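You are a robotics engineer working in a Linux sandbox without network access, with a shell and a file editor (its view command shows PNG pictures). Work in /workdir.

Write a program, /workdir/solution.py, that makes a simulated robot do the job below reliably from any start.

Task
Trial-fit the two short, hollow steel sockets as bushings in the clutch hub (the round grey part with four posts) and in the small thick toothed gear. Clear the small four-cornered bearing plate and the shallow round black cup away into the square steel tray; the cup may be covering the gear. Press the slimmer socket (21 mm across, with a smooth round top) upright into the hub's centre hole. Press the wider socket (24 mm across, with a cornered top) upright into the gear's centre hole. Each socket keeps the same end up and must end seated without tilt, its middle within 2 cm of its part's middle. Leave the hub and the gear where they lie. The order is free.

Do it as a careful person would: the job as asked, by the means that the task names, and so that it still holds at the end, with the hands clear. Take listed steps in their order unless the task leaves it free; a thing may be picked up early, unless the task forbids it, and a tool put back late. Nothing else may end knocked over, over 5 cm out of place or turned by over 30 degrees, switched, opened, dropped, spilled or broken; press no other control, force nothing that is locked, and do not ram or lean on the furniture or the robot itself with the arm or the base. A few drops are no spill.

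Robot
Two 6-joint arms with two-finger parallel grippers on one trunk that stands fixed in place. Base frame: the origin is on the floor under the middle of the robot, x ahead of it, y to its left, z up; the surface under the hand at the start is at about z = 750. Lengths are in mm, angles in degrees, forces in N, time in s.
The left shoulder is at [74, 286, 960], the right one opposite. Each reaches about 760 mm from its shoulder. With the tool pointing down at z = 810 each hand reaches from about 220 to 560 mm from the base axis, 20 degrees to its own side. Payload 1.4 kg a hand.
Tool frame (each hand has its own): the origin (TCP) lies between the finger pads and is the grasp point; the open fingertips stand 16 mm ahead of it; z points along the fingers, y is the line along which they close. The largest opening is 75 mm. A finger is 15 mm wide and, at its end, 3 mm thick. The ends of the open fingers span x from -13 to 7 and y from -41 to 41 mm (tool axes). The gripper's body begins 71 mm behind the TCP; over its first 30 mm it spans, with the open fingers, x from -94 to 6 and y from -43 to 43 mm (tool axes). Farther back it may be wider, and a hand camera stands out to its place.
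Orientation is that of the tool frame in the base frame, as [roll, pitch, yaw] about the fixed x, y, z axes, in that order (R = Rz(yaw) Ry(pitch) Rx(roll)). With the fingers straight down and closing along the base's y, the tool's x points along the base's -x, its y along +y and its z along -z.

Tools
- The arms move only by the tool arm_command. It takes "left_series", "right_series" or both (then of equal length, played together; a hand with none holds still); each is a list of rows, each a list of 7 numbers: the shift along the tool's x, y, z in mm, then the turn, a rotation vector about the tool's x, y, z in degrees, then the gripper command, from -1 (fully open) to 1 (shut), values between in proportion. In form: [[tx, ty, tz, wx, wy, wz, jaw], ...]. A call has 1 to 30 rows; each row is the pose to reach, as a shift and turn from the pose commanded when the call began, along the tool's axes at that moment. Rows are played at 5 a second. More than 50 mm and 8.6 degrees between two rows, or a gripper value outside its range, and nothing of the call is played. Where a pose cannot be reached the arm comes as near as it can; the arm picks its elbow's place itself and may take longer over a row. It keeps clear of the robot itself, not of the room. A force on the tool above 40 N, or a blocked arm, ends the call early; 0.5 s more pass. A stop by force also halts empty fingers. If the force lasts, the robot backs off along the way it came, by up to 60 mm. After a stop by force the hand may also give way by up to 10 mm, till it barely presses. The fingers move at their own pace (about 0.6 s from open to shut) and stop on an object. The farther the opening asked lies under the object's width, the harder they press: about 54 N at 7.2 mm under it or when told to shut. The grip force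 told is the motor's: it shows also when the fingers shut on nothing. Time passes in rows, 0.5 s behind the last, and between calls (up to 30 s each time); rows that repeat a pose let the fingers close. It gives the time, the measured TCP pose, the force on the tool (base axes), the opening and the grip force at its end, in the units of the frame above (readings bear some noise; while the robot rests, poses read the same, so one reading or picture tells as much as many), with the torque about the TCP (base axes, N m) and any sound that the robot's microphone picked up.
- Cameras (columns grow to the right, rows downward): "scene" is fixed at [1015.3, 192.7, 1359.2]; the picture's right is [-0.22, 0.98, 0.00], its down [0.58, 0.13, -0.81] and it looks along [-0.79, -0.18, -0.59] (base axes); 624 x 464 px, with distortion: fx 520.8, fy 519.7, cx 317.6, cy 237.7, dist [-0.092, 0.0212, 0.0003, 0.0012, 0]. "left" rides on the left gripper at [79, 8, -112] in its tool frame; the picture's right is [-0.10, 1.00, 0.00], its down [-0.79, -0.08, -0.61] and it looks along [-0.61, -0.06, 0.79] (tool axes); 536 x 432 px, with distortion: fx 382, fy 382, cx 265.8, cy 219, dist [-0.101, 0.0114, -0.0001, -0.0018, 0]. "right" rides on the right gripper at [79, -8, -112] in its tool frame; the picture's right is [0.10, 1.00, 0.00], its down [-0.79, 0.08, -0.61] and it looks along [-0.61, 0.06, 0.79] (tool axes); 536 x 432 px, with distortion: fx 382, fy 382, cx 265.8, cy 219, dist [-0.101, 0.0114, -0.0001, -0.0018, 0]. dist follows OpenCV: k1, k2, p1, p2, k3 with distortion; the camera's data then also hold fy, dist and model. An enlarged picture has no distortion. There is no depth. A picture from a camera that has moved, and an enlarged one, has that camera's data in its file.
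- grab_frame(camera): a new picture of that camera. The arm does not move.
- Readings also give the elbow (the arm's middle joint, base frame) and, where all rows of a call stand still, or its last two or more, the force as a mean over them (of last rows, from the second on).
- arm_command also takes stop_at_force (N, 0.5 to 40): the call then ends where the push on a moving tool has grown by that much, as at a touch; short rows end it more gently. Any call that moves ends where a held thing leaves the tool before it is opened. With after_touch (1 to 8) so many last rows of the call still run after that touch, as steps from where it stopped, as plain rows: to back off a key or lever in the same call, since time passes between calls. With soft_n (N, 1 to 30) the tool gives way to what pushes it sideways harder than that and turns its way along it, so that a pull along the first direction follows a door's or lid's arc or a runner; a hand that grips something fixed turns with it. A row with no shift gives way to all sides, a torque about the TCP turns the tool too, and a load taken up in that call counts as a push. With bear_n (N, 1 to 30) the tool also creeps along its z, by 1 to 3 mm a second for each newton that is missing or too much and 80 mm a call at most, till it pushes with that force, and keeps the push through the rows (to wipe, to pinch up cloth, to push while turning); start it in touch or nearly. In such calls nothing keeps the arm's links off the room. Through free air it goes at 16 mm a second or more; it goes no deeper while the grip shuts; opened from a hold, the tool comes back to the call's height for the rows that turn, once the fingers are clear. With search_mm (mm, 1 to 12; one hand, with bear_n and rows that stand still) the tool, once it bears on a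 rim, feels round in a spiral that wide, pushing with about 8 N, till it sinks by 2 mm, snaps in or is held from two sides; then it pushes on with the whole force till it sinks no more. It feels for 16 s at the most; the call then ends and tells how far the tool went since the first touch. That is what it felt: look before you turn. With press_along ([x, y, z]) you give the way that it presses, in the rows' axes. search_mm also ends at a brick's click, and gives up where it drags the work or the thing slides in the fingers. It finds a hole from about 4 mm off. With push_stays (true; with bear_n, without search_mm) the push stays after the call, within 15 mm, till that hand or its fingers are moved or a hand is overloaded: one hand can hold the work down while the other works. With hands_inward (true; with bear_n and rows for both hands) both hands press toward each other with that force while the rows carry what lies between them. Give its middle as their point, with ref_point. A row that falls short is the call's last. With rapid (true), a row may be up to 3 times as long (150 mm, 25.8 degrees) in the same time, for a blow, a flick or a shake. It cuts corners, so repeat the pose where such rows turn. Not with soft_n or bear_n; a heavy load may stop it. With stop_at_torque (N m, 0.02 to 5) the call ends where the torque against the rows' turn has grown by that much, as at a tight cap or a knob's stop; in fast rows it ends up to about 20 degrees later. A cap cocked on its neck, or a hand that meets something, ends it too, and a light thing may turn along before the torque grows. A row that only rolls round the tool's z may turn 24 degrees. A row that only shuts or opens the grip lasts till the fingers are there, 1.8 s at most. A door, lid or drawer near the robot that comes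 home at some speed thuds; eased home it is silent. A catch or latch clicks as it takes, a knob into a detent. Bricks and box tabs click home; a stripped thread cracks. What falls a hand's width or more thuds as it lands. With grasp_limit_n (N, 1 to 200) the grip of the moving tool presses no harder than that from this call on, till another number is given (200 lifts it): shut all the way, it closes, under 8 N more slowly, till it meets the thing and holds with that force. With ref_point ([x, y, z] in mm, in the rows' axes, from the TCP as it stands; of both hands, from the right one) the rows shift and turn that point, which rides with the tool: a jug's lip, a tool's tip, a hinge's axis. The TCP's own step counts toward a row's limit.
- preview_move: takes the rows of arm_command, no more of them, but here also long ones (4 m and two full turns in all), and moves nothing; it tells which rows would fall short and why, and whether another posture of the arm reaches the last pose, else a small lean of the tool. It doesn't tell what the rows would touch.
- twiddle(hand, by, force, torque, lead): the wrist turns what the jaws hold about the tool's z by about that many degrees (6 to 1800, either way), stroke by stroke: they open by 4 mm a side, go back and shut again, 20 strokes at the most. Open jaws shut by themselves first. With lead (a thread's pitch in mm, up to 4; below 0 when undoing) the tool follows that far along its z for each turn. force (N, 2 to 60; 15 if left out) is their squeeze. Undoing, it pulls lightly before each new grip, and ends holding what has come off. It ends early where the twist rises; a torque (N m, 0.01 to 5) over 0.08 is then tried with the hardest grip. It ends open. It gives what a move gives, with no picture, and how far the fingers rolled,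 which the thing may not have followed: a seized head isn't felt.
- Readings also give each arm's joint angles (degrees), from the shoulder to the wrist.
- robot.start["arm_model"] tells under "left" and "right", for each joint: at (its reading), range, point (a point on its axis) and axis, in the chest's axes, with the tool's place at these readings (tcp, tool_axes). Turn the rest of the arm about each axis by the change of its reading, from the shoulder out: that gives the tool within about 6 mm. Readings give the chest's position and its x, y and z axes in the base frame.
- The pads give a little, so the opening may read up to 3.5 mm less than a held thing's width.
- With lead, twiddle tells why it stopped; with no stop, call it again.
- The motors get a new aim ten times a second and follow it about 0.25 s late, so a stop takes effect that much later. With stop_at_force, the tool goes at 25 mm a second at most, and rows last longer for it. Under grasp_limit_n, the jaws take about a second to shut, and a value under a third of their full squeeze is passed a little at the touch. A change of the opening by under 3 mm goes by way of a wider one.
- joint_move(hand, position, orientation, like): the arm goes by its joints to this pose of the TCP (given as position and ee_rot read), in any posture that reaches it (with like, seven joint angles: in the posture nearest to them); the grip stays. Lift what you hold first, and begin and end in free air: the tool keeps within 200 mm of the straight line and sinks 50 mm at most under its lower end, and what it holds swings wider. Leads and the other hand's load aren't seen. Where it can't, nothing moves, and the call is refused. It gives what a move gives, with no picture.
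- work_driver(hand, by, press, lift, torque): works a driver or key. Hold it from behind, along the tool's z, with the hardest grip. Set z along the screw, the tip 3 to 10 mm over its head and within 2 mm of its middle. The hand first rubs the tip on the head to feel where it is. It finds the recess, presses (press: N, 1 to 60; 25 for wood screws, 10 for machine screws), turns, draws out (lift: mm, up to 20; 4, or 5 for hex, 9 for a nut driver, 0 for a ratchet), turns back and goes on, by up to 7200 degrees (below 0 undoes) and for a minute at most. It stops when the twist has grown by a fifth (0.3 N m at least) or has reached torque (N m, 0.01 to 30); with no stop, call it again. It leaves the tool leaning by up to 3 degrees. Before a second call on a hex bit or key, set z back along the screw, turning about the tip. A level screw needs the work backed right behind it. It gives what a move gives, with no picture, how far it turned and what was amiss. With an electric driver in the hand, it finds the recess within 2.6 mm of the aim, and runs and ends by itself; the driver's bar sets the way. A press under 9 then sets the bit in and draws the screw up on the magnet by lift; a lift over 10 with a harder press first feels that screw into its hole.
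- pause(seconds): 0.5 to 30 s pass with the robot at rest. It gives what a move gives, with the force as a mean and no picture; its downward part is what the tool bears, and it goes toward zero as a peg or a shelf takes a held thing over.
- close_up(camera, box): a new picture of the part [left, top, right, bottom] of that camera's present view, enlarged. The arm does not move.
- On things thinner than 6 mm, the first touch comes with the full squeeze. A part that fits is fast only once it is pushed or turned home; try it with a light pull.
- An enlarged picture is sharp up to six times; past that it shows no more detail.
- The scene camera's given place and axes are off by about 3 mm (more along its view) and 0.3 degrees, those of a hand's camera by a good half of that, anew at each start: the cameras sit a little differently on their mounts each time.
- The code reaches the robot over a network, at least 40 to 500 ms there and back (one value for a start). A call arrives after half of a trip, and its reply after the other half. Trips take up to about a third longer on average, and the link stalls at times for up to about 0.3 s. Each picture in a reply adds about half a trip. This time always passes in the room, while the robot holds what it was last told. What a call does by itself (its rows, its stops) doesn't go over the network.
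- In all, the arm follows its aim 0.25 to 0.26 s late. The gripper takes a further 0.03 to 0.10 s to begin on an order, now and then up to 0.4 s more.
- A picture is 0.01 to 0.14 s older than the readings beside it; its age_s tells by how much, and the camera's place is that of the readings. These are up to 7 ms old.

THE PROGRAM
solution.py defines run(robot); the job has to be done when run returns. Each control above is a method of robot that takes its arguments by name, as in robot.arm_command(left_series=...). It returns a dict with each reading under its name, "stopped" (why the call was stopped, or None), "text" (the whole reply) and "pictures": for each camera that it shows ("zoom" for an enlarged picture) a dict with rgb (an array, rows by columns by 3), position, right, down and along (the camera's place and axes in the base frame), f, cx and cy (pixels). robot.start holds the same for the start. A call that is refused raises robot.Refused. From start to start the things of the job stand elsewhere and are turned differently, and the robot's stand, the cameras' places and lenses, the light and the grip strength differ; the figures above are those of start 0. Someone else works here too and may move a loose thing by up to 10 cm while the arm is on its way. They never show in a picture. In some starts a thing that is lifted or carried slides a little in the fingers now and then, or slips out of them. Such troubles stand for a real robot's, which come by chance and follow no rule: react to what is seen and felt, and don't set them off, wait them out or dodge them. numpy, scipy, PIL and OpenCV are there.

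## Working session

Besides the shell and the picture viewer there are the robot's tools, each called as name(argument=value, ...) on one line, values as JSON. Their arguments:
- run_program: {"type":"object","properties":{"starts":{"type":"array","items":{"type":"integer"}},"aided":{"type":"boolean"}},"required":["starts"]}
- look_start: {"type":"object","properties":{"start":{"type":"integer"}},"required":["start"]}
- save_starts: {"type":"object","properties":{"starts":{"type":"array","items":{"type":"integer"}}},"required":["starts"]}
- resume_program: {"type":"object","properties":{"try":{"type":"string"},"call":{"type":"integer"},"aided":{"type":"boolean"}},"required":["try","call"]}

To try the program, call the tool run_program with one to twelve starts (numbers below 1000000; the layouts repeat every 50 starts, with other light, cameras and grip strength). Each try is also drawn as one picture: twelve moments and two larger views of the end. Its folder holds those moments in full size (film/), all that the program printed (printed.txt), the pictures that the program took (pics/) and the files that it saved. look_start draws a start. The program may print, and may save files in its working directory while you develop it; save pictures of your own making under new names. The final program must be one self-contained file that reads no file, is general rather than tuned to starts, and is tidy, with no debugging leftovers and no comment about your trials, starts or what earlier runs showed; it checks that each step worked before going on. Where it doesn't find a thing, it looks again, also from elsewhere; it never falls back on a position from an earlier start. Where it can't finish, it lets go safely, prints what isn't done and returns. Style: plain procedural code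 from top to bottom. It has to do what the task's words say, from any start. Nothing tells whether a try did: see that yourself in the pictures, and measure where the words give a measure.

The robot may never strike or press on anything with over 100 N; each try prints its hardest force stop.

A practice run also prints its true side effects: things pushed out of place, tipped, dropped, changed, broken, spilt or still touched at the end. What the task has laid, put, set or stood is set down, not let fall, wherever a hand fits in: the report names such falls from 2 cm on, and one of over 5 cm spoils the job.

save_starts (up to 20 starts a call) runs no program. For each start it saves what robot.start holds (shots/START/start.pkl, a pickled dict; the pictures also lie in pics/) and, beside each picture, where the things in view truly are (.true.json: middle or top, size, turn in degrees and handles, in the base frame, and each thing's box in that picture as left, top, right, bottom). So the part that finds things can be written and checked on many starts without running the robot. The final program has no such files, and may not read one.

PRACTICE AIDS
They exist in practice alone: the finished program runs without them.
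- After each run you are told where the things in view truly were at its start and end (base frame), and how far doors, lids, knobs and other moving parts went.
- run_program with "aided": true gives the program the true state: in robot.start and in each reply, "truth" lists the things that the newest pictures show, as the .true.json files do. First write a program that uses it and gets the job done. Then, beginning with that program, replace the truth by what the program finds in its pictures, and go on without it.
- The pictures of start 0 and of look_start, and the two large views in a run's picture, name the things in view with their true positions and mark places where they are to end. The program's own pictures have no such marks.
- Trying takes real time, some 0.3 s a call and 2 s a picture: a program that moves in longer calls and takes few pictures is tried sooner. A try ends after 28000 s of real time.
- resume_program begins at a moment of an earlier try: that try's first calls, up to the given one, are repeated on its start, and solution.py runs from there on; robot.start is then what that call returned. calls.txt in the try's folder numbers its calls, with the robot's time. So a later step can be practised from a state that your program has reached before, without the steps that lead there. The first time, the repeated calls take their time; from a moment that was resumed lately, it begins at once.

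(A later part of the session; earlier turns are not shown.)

```bash
cd /workdir && ls && ls runs | tail -20 && wc -l src/*.py && cat build.sh && cat src/20_arm.py
```

```text
__pycache__
build.sh
dev
kin.py
lg.sh
mf.py
mont.py
pics
runs
shots
show.sh
solution.py
src
src_bak1
src_bak2
src_bak3
src_bak4
start0
steps.sh
summ.py
summ2.py
t1.py
t2.py
t3.py
t4.py
t5.py
t6.py
t7.py
t8.py
tilts.sh
v
035_start11
035_start14
035_start18
035_start2
035_start21
035_start28
035_start3
035_start7
036_start25
036_start3
036_start39
036_start8
037_start108
037_start25
037_start39
037_start53
037_start58
037_start75
037_start8
037_start89
  461 src/10_vision.py
  293 src/20_arm.py
  318 src/30_survey.py
  205 src/40_plan.py
  174 src/50_handle.py
  150 src/60_press.py
   62 src/70_run.py
 1663 total
#!/bin/bash
cd /workdir; cat src/*.py dev/hook.py "$@" > solution.py; python -m py_compile solution.py && python -m pyflakes solution.py 2>/dev/null | head


# ---------------------------------------------------------------- the arms' geometry

DOWN = np.diag([-1.0, 1.0, -1.0])
WRIST = np.array([-44.0, 0.0, -166.4])
SHOULDER_OUT, UPPER_ARM, FOREARM, WRIST_LINK = 20.0, 264.0, 252.3, 73.7
JOINT_LOW = np.array([-120.0, -30, 16, -65, -75, -110])
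JOINT_HIGH = np.array([120.0, 110, 150, 98, 75, 110])
JOINT_SLACK = np.array([0.14, 0.6, 0.22, 0.17, 0.17, 0.2])
JOINT_STIFFNESS = np.array([24.4, 24.4, 24.4, 3.05, 3.05, 3.05])
MOST_STRAIN, MOST_BEND = 7.3, 18.0
LEAST_ELBOW, SLUGGISH_ELBOW = 13.0, 38.0
NO_FORCE = np.zeros(3)
FULL_GAP = 75.0
TIP = 16.0


def attitude(heading, lean):
    """Tool axes with the fingers closing level, leaning outward along the heading."""
    return turn([0, 0, heading]) @ turn([0, -lean, 0]) @ DOWN


def joints_of(hand, pose, least_elbow=0.0):
    """Swing, shoulder, elbow (0 when stretched), wrist pitch, wrist yaw and roll for a tool pose."""
    wrist = pose["pos"] + pose["rot"] @ WRIST - BASE[hand]
    swing = bearing(wrist)
    pitch, yaw, roll = Rotation.from_matrix(turn([0, 0, -swing]) @ pose["rot"] @ DOWN).as_euler("YXZ")
    out = norm(wrist[:2]) - SHOULDER_OUT + WRIST_LINK * np.sin(pitch)
    up = wrist[2] + WRIST_LINK * np.cos(pitch)
    cosine = (out ** 2 + up ** 2 - UPPER_ARM ** 2 - FOREARM ** 2) / (2 * UPPER_ARM * FOREARM)
    elbow = max(np.arccos(np.clip(cosine, -1, 1)), np.radians(least_elbow))
    shoulder = np.arctan2(out, up) - np.arctan2(FOREARM * np.sin(elbow), UPPER_ARM + FOREARM * np.cos(elbow))
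    return np.r_[swing, np.degrees([shoulder, elbow, np.pi + pitch - shoulder - elbow, yaw, roll])]


def pose_of(hand, joints):
    shoulder, forearm, link = np.radians(np.cumsum(joints[1:4]))
    wrist = sum(length * np.array([np.sin(a), 0, np.cos(a)])
                for length, a in ((UPPER_ARM, shoulder), (FOREARM, forearm), (WRIST_LINK, link)))
    swing = turn([0, 0, joints[0]])
    rot = swing @ turn([0, np.degrees(link) - 180, 0]) @ turn([joints[4], 0, 0]) @ turn([0, 0, joints[5]]) @ DOWN
    return {"pos": BASE[hand] + swing @ (wrist + [SHOULDER_OUT, 0, 0]) - rot @ WRIST, "rot": rot}


def folded(swing):
    return np.array([swing, 9.0, 74.0, 94.0, 0.0, 0.0])


def finger_sections(gap, side):
    """Corners of cross-sections of one finger in the tool frame, from its tip to its root."""
    return np.array([[[x, side * (gap / 2 + y), z] for x in (back, 7) for y in (0, thick)]
                     for z, back, thick in ((TIP, -8, 3), (-14, -32, 8), (-45, -56, 19), (-68, -92, 26))], float)


def finger_edges(gap):
    edges = []
    for side in (-1, 1):
        for start, end, count in (([4.2, 0, 14.5], [-4.8, 0, 14.5], 20), ([-9.8, 0, 11.5], [-30.8, 0.1, -15.5], 25),
                                  ([6.2, 3.15, 12.5], [6.2, 7, -11.5], 25), ([6.2, 0.8, 14.8], [6.2, 2.2, 14.8], 10)):
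            edges.append(line(*(np.add([start, end], [0, gap / 2, 0]) * [1, side, 1]), count))
    return np.vstack(edges)


def gripper_points(gap):
    """Points on the fingers, and points on the gripper's body, camera and wrist, in the tool frame."""
    fingers = []
    for side in (-1, 1):
        sections = finger_sections(gap, side)
        edges = np.vstack([np.linspace(a, b, 6) for a, b in zip(sections, sections[1:])])
        fingers.append(np.linspace(edges[:, :2], edges[:, 2:], 4).reshape(-1, 3))
    half = max(44, gap / 2 + 26)
    body = [[x, y, z] for x in np.linspace(-94, 7, 6) for y in np.linspace(-half, half, 7) for z in (-71, -100)]
    camera = [[86 + x, y, -121 + z] for x, z in ((-17, 0), (17, 0), (0, 17), (9, 9)) for y in (-20, 0, 20)]
    rod = [[x, y, -116] for x in (10, 30, 50) for y in (-12, 12)]
    wrist = [ring(38, z, middle=WRIST[:2])[::15, :3] for z in (-130, -165, -200)]
    return np.vstack(fingers), np.vstack([body, camera, rod, *wrist])


# ---------------------------------------------------------------- knowing where a hand is

def read_pose(job, hand):
    reading = job["reading"]
    return {"pos": np.array(reading[hand + "_position"], float),
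            "rot": Rotation.from_euler("xyz", reading[hand + "_ee_rot"], degrees=True).as_matrix()}


def gap_of(job, hand):
    return job["reading"][hand + "_finger_gap"]


def corrected(job, hand, pose):
    """The true pose that goes with a pose as the motors read it."""
    return {"pos": pose["pos"] + job[hand]["shift"], "rot": pose["rot"] @ job[hand]["twist"]}


def true_pose(job, hand):
    return corrected(job, hand, read_pose(job, hand))


def joints_for(job, hand, pose):
    """The joint readings at which the tool truly has this pose, or falls short of it rather than lock the elbow."""
    read = {"pos": pose["pos"] - job[hand]["shift"], "rot": pose["rot"] @ job[hand]["twist"].T}
    return joints_of(hand, read, LEAST_ELBOW)


def enlarged(job, view, box):
    """A new picture of this part of the view, with the camera where the view has it."""
    reply = job["robot"].close_up(camera=view["camera"], box=[int(round(v)) for v in box])
    return compose(view, relative(view["as_read"], view_of(reply["pictures"]["zoom"])))


def close_up(job, view, point, radius):
    size = np.array(view["rgb"].shape[1::-1], float)
    half = np.clip(radius * view["f"][0] / norm(point - view["pos"]) / size[1], 1 / 12, 1 / 2) * size
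    middle = np.clip(project(view, point), half, size - half)
    return enlarged(job, view, np.r_[middle - half, middle + half])


def grab(job, camera):
    view = view_of(job["robot"].grab_frame(camera=camera)["pictures"][camera])
    return dict(view, camera=camera, as_read={"pos": view["pos"], "rot": view["rot"]})


def hull(name):
    return np.vstack([ring(radius, z)[::3, :3] for radius, top in SOLIDS[name] for z in (0, top)])


def masked(job, hand, view, with_load=True):
    """The view with a mask over the gripper and what it holds."""
    solids = [np.array([[x, y, z] for x in (-94, 7) for y in (-70, 70) for z in (-62, -90)], float)]
    for side in (-1, 1):
        sections = finger_sections(gap_of(job, hand) - 1, side)
        solids += [np.vstack(pair) for pair in zip(sections, sections[1:])]
    if with_load and "held" in job[hand]:
        solids.append(placed(job[hand]["held"], hull(job[hand]["held"]["kind"])))
    hidden = np.zeros(view["rgb"].shape[:2], np.uint8)
    for solid in solids:
        pixels = project(view, placed(true_pose(job, hand), solid))
        cv2.fillConvexPoly(hidden, cv2.convexHull(pixels.astype(np.int32)), 255)
    return dict(view, hidden=hidden)


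def measure_mount(job, hand):
    """Find from the fingertips in its picture how the hand's camera sits on the gripper."""
    tool = read_pose(job, hand)
    zoom = close_up(job, grab(job, hand), tool["pos"], 42)
    fingers = dict(tool, kind="fingers", edges=finger_edges(gap_of(job, hand)))
    slide = [3, 3, 3, 0, 0, 0]
    fingers = max((fitted([zoom], shifted(fingers, zoom["rot"] @ [a, b, 0]), slide)
                   for a in (-2.5, 0, 2.5) for b in (-2.5, 0, 2.5)), key=lambda f: f["score"])
    fingers = fitted([zoom], fitted([zoom], fingers, slide), slide)
    if fingers["score"] > job[hand].get("mount", {"score": -1})["score"]:
        job[hand]["mount"] = relative(zoom, dict(tool, score=fingers["score"],
                                                 pos=(fingers if fingers["score"] > 0.6 else tool)["pos"]))


def look(job, hand):
    """A picture from the hand's camera; where the bench's grain is recognised, it corrects the hand's pose."""
    arm = job[hand]
    camera_on_tool = relative(arm["mount"], dict(grab(job, hand), pos=np.zeros(3), rot=np.eye(3)))
    guess = compose(true_pose(job, hand), camera_on_tool)
    view = next(filter(None, (located(guess, job["chart"], searches) for searches in GRAIN_SEARCHES)), None)
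    if view:
        tool, read = compose(view, arm["mount"]), read_pose(job, hand)
        arm["shift"], arm["twist"] = tool["pos"] - read["pos"], read["rot"].T @ tool["rot"]
    return masked(job, hand, dict(view or guess, sure=bool(view)))


# ---------------------------------------------------------------- moving

def play(job, hand, rows, touching=False):
    """Send rows of six numbers with the hand's present grip. Tells whether they ran to their end.

    A stop is an error, unless the move was meant to touch and the fingers have kept their hold."""
    jaw, gap = float(np.clip(1 - 2 * job[hand]["gap"] / FULL_GAP, -1, 1)), gap_of(job, hand)
    job["reading"] = job["robot"].arm_command(**{hand + "_series": [[float(v) for v in row] + [jaw] for row in rows]})
    stopped = job["reading"]["stopped"]
    if stopped:
        job[hand].update(lead=np.zeros(6), strain=np.zeros(6), force=NO_FORCE)
        if not touching or abs(gap_of(job, hand) - gap) > 3:
            raise RuntimeError(f"the {hand} arm was stopped: {stopped}")
    return not stopped


def set_gap(job, hand, gap):
    job[hand]["gap"] = gap
    play(job, hand, np.zeros((3, 6)))


def strain(job, hand, joints, force):
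    """How far each joint's command has to lie beyond the joint for the held part's foot to give this force.

    The soft arm counts as blocked when its command runs too far ahead, which caps the force."""
    if not force.any():
        return np.zeros(6)
    point = job[hand]["held"]["pos"] if "held" in job[hand] else TIP * UP
    true = joints_of(hand, corrected(job, hand, pose_of(hand, joints)))
    places = np.array([placed(pose_of(hand, true + change), point) for change in np.vstack([np.eye(6), -np.eye(6)])])
    beyond = (places[:6] - places[6:]) / 2 @ force / JOINT_STIFFNESS
    return beyond / max(1, abs(beyond).max() / MOST_STRAIN, abs(beyond[1:4].sum()) / MOST_BEND)


def follow(job, hand, path, push=None, ramp=None):
    """Go through joint positions. Each joint's command leads by what its friction holds back.

    In a move that is meant to touch, the force grows to push within the first ramp rows."""
    arm = job[hand]
    shares = (np.arange(1, len(path) + 1) / (ramp or len(path))).clip(0, 1)
    forces = arm["force"] + np.outer(shares, (NO_FORCE if push is None else push) - arm["force"])
    for done in range(0, len(path), 30):
        begin = last = joints_of(hand, read_pose(job, hand))
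        lead = arm["lead"]
        start = pose_of(hand, last + lead + arm["strain"])
        rows = []
        for joints, force in zip(path[done:done + 30], forces[done:]):
            lead = np.clip(lead + 5 * (joints - last), -JOINT_SLACK, JOINT_SLACK)
            beyond = strain(job, hand, joints, force)
            step = relative(start, pose_of(hand, joints + lead + beyond))
            rows.append(np.r_[step["pos"], turn_vector(step["rot"])])
            last = joints
        if not play(job, hand, rows, push is not None):
            return
        end = joints_of(hand, read_pose(job, hand))
        arm.update(lead=last + lead - end, strain=beyond, force=force)
        if push is None:
            dragged = (end - begin) * np.sign(lead) > 0.2
            arm["lead"] = np.where(dragged, 0.9 * np.sign(lead) * JOINT_SLACK, arm["lead"].clip(-JOINT_SLACK, JOINT_SLACK))


def straight(job, hand, goal, step=8.0, push=None, then=()):
    """Move the tool along a straight line to a true pose, easing in, and then through further poses.

    A nearly stretched arm is given longer to come to rest."""
    start = true_pose(job, hand)
    change = np.r_[goal["pos"] - start["pos"], turn_vector(goal["rot"] @ start["rot"].T)]
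    loading = strain(job, hand, joints_for(job, hand, goal), NO_FORCE if push is None else push) - job[hand]["strain"]
    count = int(max(norm(change[:3]) / step, norm(change[3:]) / 4) + norm(loading) / 2)
    speeds = np.r_[np.ones(count + 1), 0.62, 0.45, 0.3, 0.12]
    poses = [nudged(start, change * share) for share in speeds.cumsum() / speeds.sum()]
    path = [joints_for(job, hand, pose) for pose in [*poses, *then]]
    follow(job, hand, path + path[-1:] * int(max(SLUGGISH_ELBOW - path[-1][2], 0) / 2), push, len(poses))


def joint_path(hand, stations):
    """Joint positions through the stations, spaced to suit one row each."""
    path = []
    for a, b in zip(stations, stations[1:]):
        poses = [pose_of(hand, joints) for joints in np.linspace(a, b, 9)]
        steps = [relative(p, q) for p, q in zip(poses, poses[1:])]
        count = int(8 * max(max(norm(s["pos"]) / 24, norm(turn_vector(s["rot"])) / 5) for s in steps)) + 2
        path += list(np.linspace(a, b, count)[1:])
    return path


def arrived(job, hand, goal, within):
    miss = relative(goal, true_pose(job, hand))
    return norm((goal["rot"] @ miss["pos"]) * [1, 1, 0.7]) < within and norm(turn_vector(miss["rot"])) < 1.5 * within


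def settle(job, hand, goal, within):
    """Bring the tool to a true pose, checking by the hand's camera, unless it lands on something. Gives the last view."""
    for _ in range(5):
        for _ in range(3):
            straight(job, hand, goal)
            blocked = job["reading"][hand + "_ft_force"][2] > 13
            if blocked or arrived(job, hand, goal, within):
                break
        view = look(job, hand)
        if blocked or arrived(job, hand, goal, within):
            break
    return view


def swing_to(job, hand, swing):
    """Fold the arm, high above everything, and swing it round."""
    joints = joints_of(hand, read_pose(job, hand))
    if abs(joints - folded(swing)).max() > 4:
        follow(job, hand, joint_path(hand, [joints, folded(joints[0]), folded(swing)]))


def reach_out(job, hand, pose):
    follow(job, hand, joint_path(hand, [joints_of(hand, read_pose(job, hand)), joints_for(job, hand, pose)]))


def park(job, hand):
    """Lift the empty hand straight up, then swing it out of the way."""
    for _ in range(5):
        pose = true_pose(job, hand)
        if pose["pos"][2] < TABLE + 75:
            straight(job, hand, shifted(pose, (TABLE + 90 - pose["pos"][2]) * UP))
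    job[hand]["gap"] = FULL_GAP
    swing_to(job, hand, 75 * np.sign(BASE[hand][1]))
```

```bash
cd /workdir && cat src/40_plan.py src/70_run.py
```

```text
# ---------------------------------------------------------------- choosing hands and grips

GRIP_LEVEL = {"cup": 5.5, "plate": 5.5, "slim": 11.0, "wide": 10.0}
PRESS_LEVEL, LYING_LEVEL = 19.0, 2.5
GRIP_WIDTH = {"cup": 55.0, "upturned cup": 55.0, "plate": 30.0, "upturned plate": 51.5, "slim": 17.0, "wide": 20.0}
OPENING = {"cup": 75.0, "upturned cup": 75.0, "plate": 46.0, "upturned plate": 68.0, "slim": 40.0, "wide": 42.0}
SIDES = {"slim": 6, "wide": 6, "upturned plate": 4}
BOSS_RADIUS, BOSS_TOP, RUN_UP = 16.0, 11.0, 3.0
HOOK_TILT, SCAN = 6.0, 26.0
LEANS, VIEWING_LEAN, FLATTEST_LEAN = (-27, 48), 12, 54
BEAM_EDGE = np.array([166.0, 866.0])


def clearance(job, points, without=()):
    """The least distance from these points to the known things on the bench and the beam that bears the arms."""
    least = (points[:, ::2] - BEAM_EDGE).max(1).min()
    for name, part in job["parts"].items():
        if name not in without:
            local = (points - part["pos"]) @ part["rot"]
            if name == "tray":
                solids = [(abs(abs(local[:, :2]).max(1) - 82) - 4, 40)]
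            else:
                solids = [(norm(local[:, :2]) - radius, top) for radius, top in SOLIDS[name]]
            least = min(least, *(np.maximum(beside, local[:, 2] - top).min() for beside, top in solids))
    return least


def room_at(job, places, name):
    """How far these places are from all things but the named one, as seen from above."""
    return clearance(job, np.reshape(places, (-1, 3)) - 200 * UP, [name])


def shortfall(value, least, enough):
    return np.inf if value < least else (max(enough - value, 0) / (enough - least)) ** 2


def awkwardness(job, hand, pose, shape, touching):
    """A cost for how near a pose comes to the joints' ends, the bench, other things and grips that failed."""
    joints = joints_for(job, hand, pose)
    cost = 2 * shortfall(np.minimum(joints - JOINT_LOW, JOINT_HIGH - joints).min(), 4, 28)
    if cost < np.inf:
        fingers, body = (placed(pose, points) for points in shape)
        cost += shortfall(clearance(job, fingers, touching), 2, 12) + shortfall(fingers[:, 2].min() - TABLE, 1, 2)
        cost += shortfall(min(clearance(job, body), body[:, 2].min() - TABLE), 6, 25)
        cost += shortfall(clearance(job, placed(pose_of(hand, joints), shape[1]), job["parts"]), 3, 10)
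        cost += 0.5 * sum(norm(pose["pos"] - grip["pos"]) < 12 and norm(pose["rot"] - grip["rot"]).max() < 0.25
                          for grip in job[hand]["failed"])
    return cost


def grip_pose(name, foot, heading, lean, level=None):
    """The tool's pose when it holds a part that stands at foot, with the fingertips at that level above it."""
    rot, level = attitude(heading, lean), (level or GRIP_LEVEL[name]) + max(-lean, 0) / 4
    corner = foot + turn([0, 0, heading]) @ [-7.5 * np.cos(np.radians(2 * max(lean, 0))), 0, level]
    return {"pos": corner - rot @ [7, 0, TIP], "rot": rot}


def squared_up(part, heading):
    """The nearest heading at which the fingers meet the part's sides squarely."""
    sides = 2 if is_lying(part) else SIDES.get(part["kind"])
    return heading + wrap(yaw_of(part) - heading, 360 / sides) if sides else heading


def squared_headings(part, ahead):
    return {round(squared_up(part, ahead + aside), 1) for aside in range(-60, 61, 12)}


def tilt_along(part, heading):
    """The part's tilt, negative where its top points against the heading."""
    return tilt_of(part) * (1 if abs(wrap(yaw_of(part) - heading, 360)) < 90 else -1)


def tray_spots(job, name):
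    """Places on the tray's floor with their costs: clear of what lies there, and leaving room for the next thing."""
    tray, radius = job["parts"]["tray"], SOLIDS[name][0][0]
    spots = []
    for local in [np.array([x, y, TRAY_FLOOR]) for x in (-36, 0, 36) for y in (-36, 0, 36) if x or y]:
        spot = placed(tray, local)
        room = room_at(job, spot, name) - radius
        spots.append((shortfall(room, 6, 14) * 0.3 + 0.3 * (0 in local), spot))
    return [entry for entry in spots if entry[0] < np.inf]


def best_delivery(job, hand, name, lean, gap):
    """Cost, place and heading for leaving a part that is held with this lean and gap."""
    shape = gripper_points(gap + 10)
    if name in SOCKETS:
        spots = [(0, job["parts"][HOST[name]]["pos"] + MOUTH[name] * UP)]
        swings = [(0, 0), (-SCAN, -HOOK_TILT), (SCAN, -HOOK_TILT)]
    else:
        spots, swings = tray_spots(job, name), [(0, 0)]
    options = [(np.inf, None, None)]
    for cost, spot in spots:
        for aside in (0, -15, 15, -30, 30):
            heading = bearing(spot - BASE[hand]) + aside
            worst = max(awkwardness(job, hand, grip_pose(name, spot, heading + twist, lean + tilt), shape,
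                                    [name, HOST.get(name)]) for twist, tilt in swings)
            options.append((cost + worst + (aside / 60) ** 2, spot, heading))
    return min(options, key=first)


def grip_on(job, name, heading, lean):
    """The tool's pose for gripping a part as it rests."""
    part = job["parts"][name]
    level = LYING_LEVEL if is_lying(part) else PRESS_LEVEL if name in SOCKETS and depth_of(job, name) > 2 else None
    return compose(part, grip_pose(name, np.zeros(3), heading - yaw_of(part), lean, level))


def grip_plan(job, name, hand, heading, lean):
    """A plan for a grip, with the pose above which the hand's camera gets a good view of the part."""
    return {"hand": hand, "heading": heading, "lean": lean,
            "pose": grip_on(job, name, heading, lean if lean >= 0 else VIEWING_LEAN)}


def opening(job, name):
    """How wide the fingers go round a part: less round a socket that is hemmed in."""
    part = job["parts"][name]
    hemmed_in = name in SOCKETS and room_at(job, part["pos"], name) < 26
    return GRIP_WIDTH[name] + 10 + 3 * is_lying(part) if hemmed_in else OPENING[part["kind"]]


def best_plan(job, name, hands):
    """The hand, lean and heading that suit both picking a part up and leaving it, or None."""
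    part, shape = job["parts"][name], gripper_points(opening(job, name))
    under = [other for other, thing in job["parts"].items() if norm((thing["pos"] - part["pos"])[:2]) < 20]
    plans = [(np.inf, None)]
    for hand, lean in itertools.product(hands, range(0, job["most lean"] + 1, 3)):
        ahead = bearing(part["pos"] - BASE[hand])
        cost, heading = min((awkwardness(job, hand, grip_on(job, name, heading, lean), shape, under)
                             + ((heading - ahead) / 90) ** 2, heading) for heading in squared_headings(part, ahead))
        cost += ((lean - 13) / 30) ** 2
        if cost < min(plans, key=first)[0]:
            cost += best_delivery(job, hand, name, lean, GRIP_WIDTH[part["kind"]])[0]
            plans.append((cost, grip_plan(job, name, hand, heading, lean)))
    log('  plan', name, min(plans, key=first)[0], list((min(plans, key=first)[1] or {}).values())[:3])
    return min(plans, key=first)[1]


def pushing_pose(foot, way, rot):
    """The tool's pose, rolled onto its side, with the shut fingers set to push the plate's boss that way."""
    lower_finger = finger_sections(0, -np.sign(rot[2, 1]))[:2] @ rot.T
    across = 0.5 + np.clip(way @ rot[:, 0], -0.42, 0.42)
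    tip, root = (1 - across) * lower_finger[:, 1] + across * lower_finger[:, 3]
    touch = tip + (root - tip) * (BOSS_TOP - GRIP_LEVEL["plate"]) / (root - tip)[2]
    return {"pos": foot - BOSS_RADIUS * way + BOSS_TOP * UP - touch, "rot": rot}


def best_push(job, name, hands):
    """The hand, pose and shift that best bring the plate nearer to the arm that serves the tray, or None.

    Rolled onto its side, a hand reaches farther than it can grip."""
    foot, shape = job["parts"][name]["pos"], gripper_points(0)
    home = min(BASE.values(), key=lambda base: norm(base - job["parts"]["tray"]["pos"]))
    room = min(room_at(job, foot, name) - 0.5, 33)
    plans = [(np.inf, None)]
    for shift in [turn([0, 0, angle]) @ [length, 0, 0] for angle in range(0, 360, 15) for length in (25, 50)]:
        way, gain = unit(shift), norm(foot - home) - norm(foot + shift - home)
        if gain > 8 and room_at(job, np.linspace(foot, foot + shift, 12), name) > room:
            for hand, aside, lean, roll in itertools.product(hands, (-15, 0, 15), range(36, 58, 3), (-90, 90)):
                rot = attitude(bearing(foot - BASE[hand]) + aside, lean) @ turn([0, 0, roll])
                poses = [pushing_pose(place, way, rot) for place in np.linspace(foot - RUN_UP * way, foot + shift, 3)]
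                cost = max(awkwardness(job, hand, pose, shape, [name]) for pose in poses)
                plans.append((cost + (lean / 35) ** 2 - gain / 30, {"hand": hand, "shift": shift, "pose": poses[0]}))
    log('  drag', min(plans, key=first)[0], list((min(plans, key=first)[1] or {}).values())[:2])
    return min(plans, key=first)[1]


def turning_spot(job, hand, name):
    """Cost, place and heading for standing a socket up: on open bench, where the hand can lean both ways."""
    own, shape = job["parts"][name]["pos"], gripper_points(OPENING[name])
    middle = job["parts"]["gear" if "gear" in job["parts"] else "hub"]["pos"]
    spots = [middle + turn([0, 0, angle]) @ [radius, 0, 0] for radius in (65, 90, 115) for angle in range(0, 360, 20)]
    options = [(np.inf, None, None)]
    for spot in spots + [own]:
        cost = shortfall(room_at(job, spot, name), 18, 40) + norm(spot - own) / 300
        if cost < np.inf and spot[0] > min(own[0] + 25, middle[0] - 30) and not over_tray(job, spot):
            for aside in range(-100, 101, 20):
                heading = bearing(spot - BASE[hand]) + aside
                worst = max(awkwardness(job, hand, grip_pose(name, spot, heading, lean, 4), shape, [name]) for lean in LEANS)
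                options.append((cost + worst + (aside / 90) ** 2, spot, heading))
    return min(options, key=first)


def parting_tilt(tilt, lean):
    """The tilt at which to let go of a fallen socket gripped so: for it to drop onto its foot, or else its side."""
    least = min((wrap(tilt + lean - end, 360) for end in LEANS), key=abs)
    return tilt if 24 < abs(least) < 90 else least


def best_righting(job, name, hands):
    """The hand, heading and lean for gripping a fallen socket so as to bring it nearest to upright, or None."""
    part, shape = job["parts"][name], gripper_points(opening(job, name))
    plans = [(np.inf, None)]
    for hand in hands:
        onward = turning_spot(job, hand, name)[0]
        for heading in squared_headings(part, bearing(part["pos"] - BASE[hand])):
            for lean in range(LEANS[0], LEANS[1] + 1, 3):
                left = abs(parting_tilt(tilt_along(part, heading), lean))
                cost = (left / 15) ** 2 if left < 45 else 9 + shortfall(180 - left, 55, 90)
                cost += onward + awkwardness(job, hand, grip_on(job, name, heading, lean), shape, [name])
                plans.append((cost, grip_plan(job, name, hand, heading, lean)))
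    log('  plan', name, min(plans, key=first)[0], list((min(plans, key=first)[1] or {}).values())[:3])
    return min(plans, key=first)[1]


# ---------------------------------------------------------------- the job

ORDER = ("cup", "plate", "wide", "slim")
MOST_TRIES = 7


def is_done(job, name):
    return depth_of(job, name) > SEAT_DEPTH - 2 if name in SOCKETS else in_tray(job, name)


def put_back(job, hand):
    """Set down what the hand holds where it came from. A socket that sticks in its hole stays there."""
    name = job[hand]["held"]["kind"]
    if name in SOCKETS and norm(foot_of(job, hand) - mouth_of(job, name) + 8 * UP) < 14 and not lift_off(job, hand, name):
        return leave_socket(job, hand, name)
    straight(job, hand, true_pose(job, hand), push=NO_FORCE)
    carry(job, hand, job[hand]["origin"])
    set_down(job, hand, job[hand]["origin"])


def let_go(job, hand):
    """Put back what the hand still holds, and take the hand out of the way."""
    for _ in range(3):
        try:
            if "held" in job[hand] and gap_of(job, hand) > 5:
                put_back(job, hand)
            job[hand].pop("held", None)
            park(job, hand)
            return
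        except (RuntimeError, job["robot"].Refused) as trouble:
            log('TROUBLE in let_go', trouble)
            print("While letting go:", trouble)


def run(robot):
    job = {"robot": robot, "reading": robot.start, "parts": {}, "notes": [], "most lean": LEANS[1]}
    for hand in HANDS:
        job[hand] = {"shift": np.zeros(3), "twist": np.eye(3), "lead": np.zeros(6), "strain": np.zeros(6),
                     "force": NO_FORCE, "gap": FULL_GAP, "failed": []}
        measure_mount(job, hand)
        let_go(job, hand)
    tries = dict.fromkeys(ORDER, 0)
    while True:
        survey(job)
        undone = [name for name in ORDER if not is_done(job, name)]
        ready = [name for name in undone if tries[name] < MOST_TRIES and {name, HOST.get(name, "tray")} <= set(job["parts"])]
        if not ready:
            break
        name = ready[0]
        tries[name] += 1
        log('STEP', name)
        step = clear_away if name not in SOCKETS else stand_up if tilt_of(job["parts"][name]) else press_in
        try:
            step(job, name)
        except (RuntimeError, robot.Refused) as trouble:
            log('TROUBLE', trouble)
            print("Starting over:", trouble)
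        for hand in HANDS:
            let_go(job, hand)
    print("Not done: " + ", ".join(undone) if undone else "All done.")
```

```bash
cd /workdir && cat src/50_handle.py
```

```text
# ---------------------------------------------------------------- picking up, carrying and setting down

def hover(job, name, planner):
    """Bring the best hand over a part from high above, and plan anew once it has seen where it truly is.

    Gives the plan, or None if no hand reaches."""
    hands = list(HANDS)
    while plan := planner(job, name, hands):
        hand = plan["hand"]
        swing_to(job, hand, joints_for(job, hand, plan["pose"])[0])
        look(job, hand)
        reach_out(job, hand, shifted(plan["pose"], 70 * UP))
        look(job, hand)
        if plan := planner(job, name, [hand]):
            break
        hands.remove(hand)
        park(job, hand)
    return plan


def approach(job, name, planner, again=True):
    """Bring a hand's open fingers just above a part. Gives the plan, or None if no hand reaches.

    Where the part turns out to rest quite otherwise, the hand comes a second time."""
    part, plan = job["parts"][name], hover(job, name, planner)
    if not plan:
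        job["notes"].append((part["pos"], None))
        return None
    hand = plan["hand"]
    job[hand]["gap"] = opening(job, name)
    view = settle(job, hand, shifted(plan["pose"], 30 * UP), 2.5)
    change = relative(body_of(part), body_of(sighted(job, hand, view, name, anew=True)))
    if again and (norm(change["pos"]) > 12 or change["rot"][2, 2] < 0.99):
        park(job, hand)
        return approach(job, name, planner, again=False)
    return plan


def shut_on(job, hand, name):
    gap, part = job[hand]["gap"], job["parts"][name]
    set_gap(job, hand, 0)
    if not -4 < gap_of(job, hand) - GRIP_WIDTH[part["kind"]] < 4 + 3 * is_lying(part):
        set_gap(job, hand, gap)
        raise RuntimeError(f"the fingers have missed the {name}")
    look(job, hand)


def lower_round(job, name, hand, heading, lean):
    """Lower the open fingers round a part, following it if they brush it along."""
    part = job["parts"][name]
    if tilt_of(part):
        settle(job, hand, shifted(grip_on(job, name, heading, lean), 20 * UP), 2.5)
    for _ in range(3):
        pose = grip_on(job, name, heading, lean)
        view = settle(job, hand, pose, 1.5)
        if not arrived(job, hand, pose, 2.3):
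            job[hand]["failed"].append(pose)
            raise RuntimeError(f"the fingers did not get round the {name}")
        if not tilt_of(part) and norm(sighted(job, hand, view, name)["pos"] - part["pos"]) > 5:
            raise RuntimeError(f"the {name} has moved")
        if arrived(job, hand, grip_on(job, name, heading, lean), 2):
            break


def pick_up(job, name, plan):
    """Close the fingers on a part. Gives the heading of the grip."""
    hand, heading = plan["hand"], squared_up(job["parts"][name], plan["heading"])
    tilt = tilt_along(job["parts"][name], heading)
    lower_round(job, name, hand, heading, plan["lean"])
    shut_on(job, hand, name)
    part, tool = job["parts"].pop(name), true_pose(job, hand)
    held = relative(tool, compose(part, body_of(resting(name, np.zeros(3), heading - yaw_of(part), tilt))))
    job[hand].update(origin=tool, held={"kind": name, "pos": held["pos"] * [1, 0, 1], "rot": held["rot"]})
    return heading


def holding_pose(job, hand, foot, heading, tilt=0.0):
    """The tool's pose at which the held part stands at foot, upright or tilted so that its far edge is low."""
    held = job[hand]["held"]
    rot = turn([0, 0, heading]) @ turn([0, tilt, 0]) @ held["rot"].T
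    return {"pos": foot - rot @ held["pos"], "rot": rot}


def carry(job, hand, goal):
    """Take the held part to above the goal, no higher than the things on the way call for. Gives the last view."""
    load = placed(job[hand]["held"], hull(job[hand]["held"]["kind"]) * [1.2, 1.2, 1])
    start, goal = (shifted(pose, (TABLE - placed(pose, load)[:, 2].min()) * UP) for pose in (true_pose(job, hand), goal))
    change = np.r_[goal["pos"] - start["pos"], turn_vector(goal["rot"] @ start["rot"].T)]
    points = np.vstack([*gripper_points(gap_of(job, hand)), load])
    swept = np.vstack([placed(nudged(start, change * share), points) for share in np.linspace(0, 1, 30)])
    height = next((h for h in range(19, 250, 3) if clearance(job, swept + h * UP) > 8), 250)
    settle(job, hand, shifted(start, height * UP), 3)
    legs = int(norm(change[:3]) / 110) + 1
    for leg in range(1, legs + 1):
        straight(job, hand, shifted(nudged(start, change * leg / legs), height * UP), 12)
        view = look(job, hand)
    return view


def release(job, hand, widening):
    """Stop pushing, open the fingers and note where the part has been left."""
    straight(job, hand, true_pose(job, hand), push=NO_FORCE)
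    part = compose(true_pose(job, hand), job[hand].pop("held"))
    job["parts"][part["kind"]] = part
    set_gap(job, hand, gap_of(job, hand) + widening)


def set_down(job, hand, pose):
    settle(job, hand, shifted(pose, 7 * UP), 2)
    straight(job, hand, shifted(pose, -UP), 2, push=-3 * UP)
    release(job, hand, 11)


def check_tray(job, view):
    place = job["parts"]["tray"]["pos"]
    views = [view, close_up(job, job["scene"], place, 230)]
    found = [tray for view in views for tray in candidates(view, "tray", place - 120, place + 120, 1)]
    log('  check_tray', [t['pos'] - place for t in found])
    if not any(norm(tray["pos"] - place) < 9 for tray in found):
        raise RuntimeError("the tray is not where it was")


def push_plate_nearer(job):
    """Slide a plate that lies too far out for a grip, bearing lightly on it behind its boss."""
    plan, foot = hover(job, "plate", best_push), job["parts"]["plate"]["pos"]
    if not plan:
        job["most lean"] = FLATTEST_LEAN
        raise RuntimeError("the plate is out of easy reach")
    hand, way = plan["hand"], unit(plan["shift"])
    job[hand]["gap"] = 0
    job[hand]["failed"].append(plan["pose"])
    plate = sighted(job, hand, settle(job, hand, shifted(plan["pose"], 20 * UP), 3), "plate")
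    pose = shifted(plan["pose"], plate["pos"] - foot)
    settle(job, hand, shifted(pose, 4 * UP), 2.5)
    for travel in np.linspace(0, RUN_UP + norm(plan["shift"]), 4):
        straight(job, hand, shifted(pose, travel * way), 3, push=-3 * UP + 2 * way * (travel > 0))
        look(job, hand)
    straight(job, hand, shifted(true_pose(job, hand), 5 * UP), push=NO_FORCE)
    job["parts"]["plate"] = shifted(plate, plan["shift"])


def clear_away(job, name):
    plan = approach(job, name, best_plan)
    if not plan and name == "plate":
        return push_plate_nearer(job)
    if not plan:
        raise RuntimeError(f"no hand reaches both the {name} and the tray")
    hand, lean = plan["hand"], plan["lean"]
    pick_up(job, name, plan)
    _, spot, heading = best_delivery(job, hand, name, lean, gap_of(job, hand))
    if spot is None:
        raise RuntimeError("the tray is out of reach")
    pose = holding_pose(job, hand, spot, heading)
    check_tray(job, carry(job, hand, pose))
    set_down(job, hand, pose)


def stand_up(job, name):
    """Stand a fallen socket on its foot. Where one grip will not do, leave it lying handy for the next."""
    plan = approach(job, name, best_righting)
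    if not plan:
        raise RuntimeError(f"no hand gets round the fallen {name} socket")
    hand, part = plan["hand"], job["parts"][name]
    _, spot, heading = turning_spot(job, hand, name)
    if spot is None:
        raise RuntimeError(f"there is no room for standing the {name} socket up")
    tilt = parting_tilt(tilt_along(part, pick_up(job, name, plan)), plan["lean"])
    lowest = (hull(name) @ turn([0, tilt, 0]).T)[:, 2].min()
    pose = holding_pose(job, hand, spot - lowest * UP, heading, tilt)
    carry(job, hand, pose)
    set_down(job, hand, pose)
    job["notes"].clear()
```

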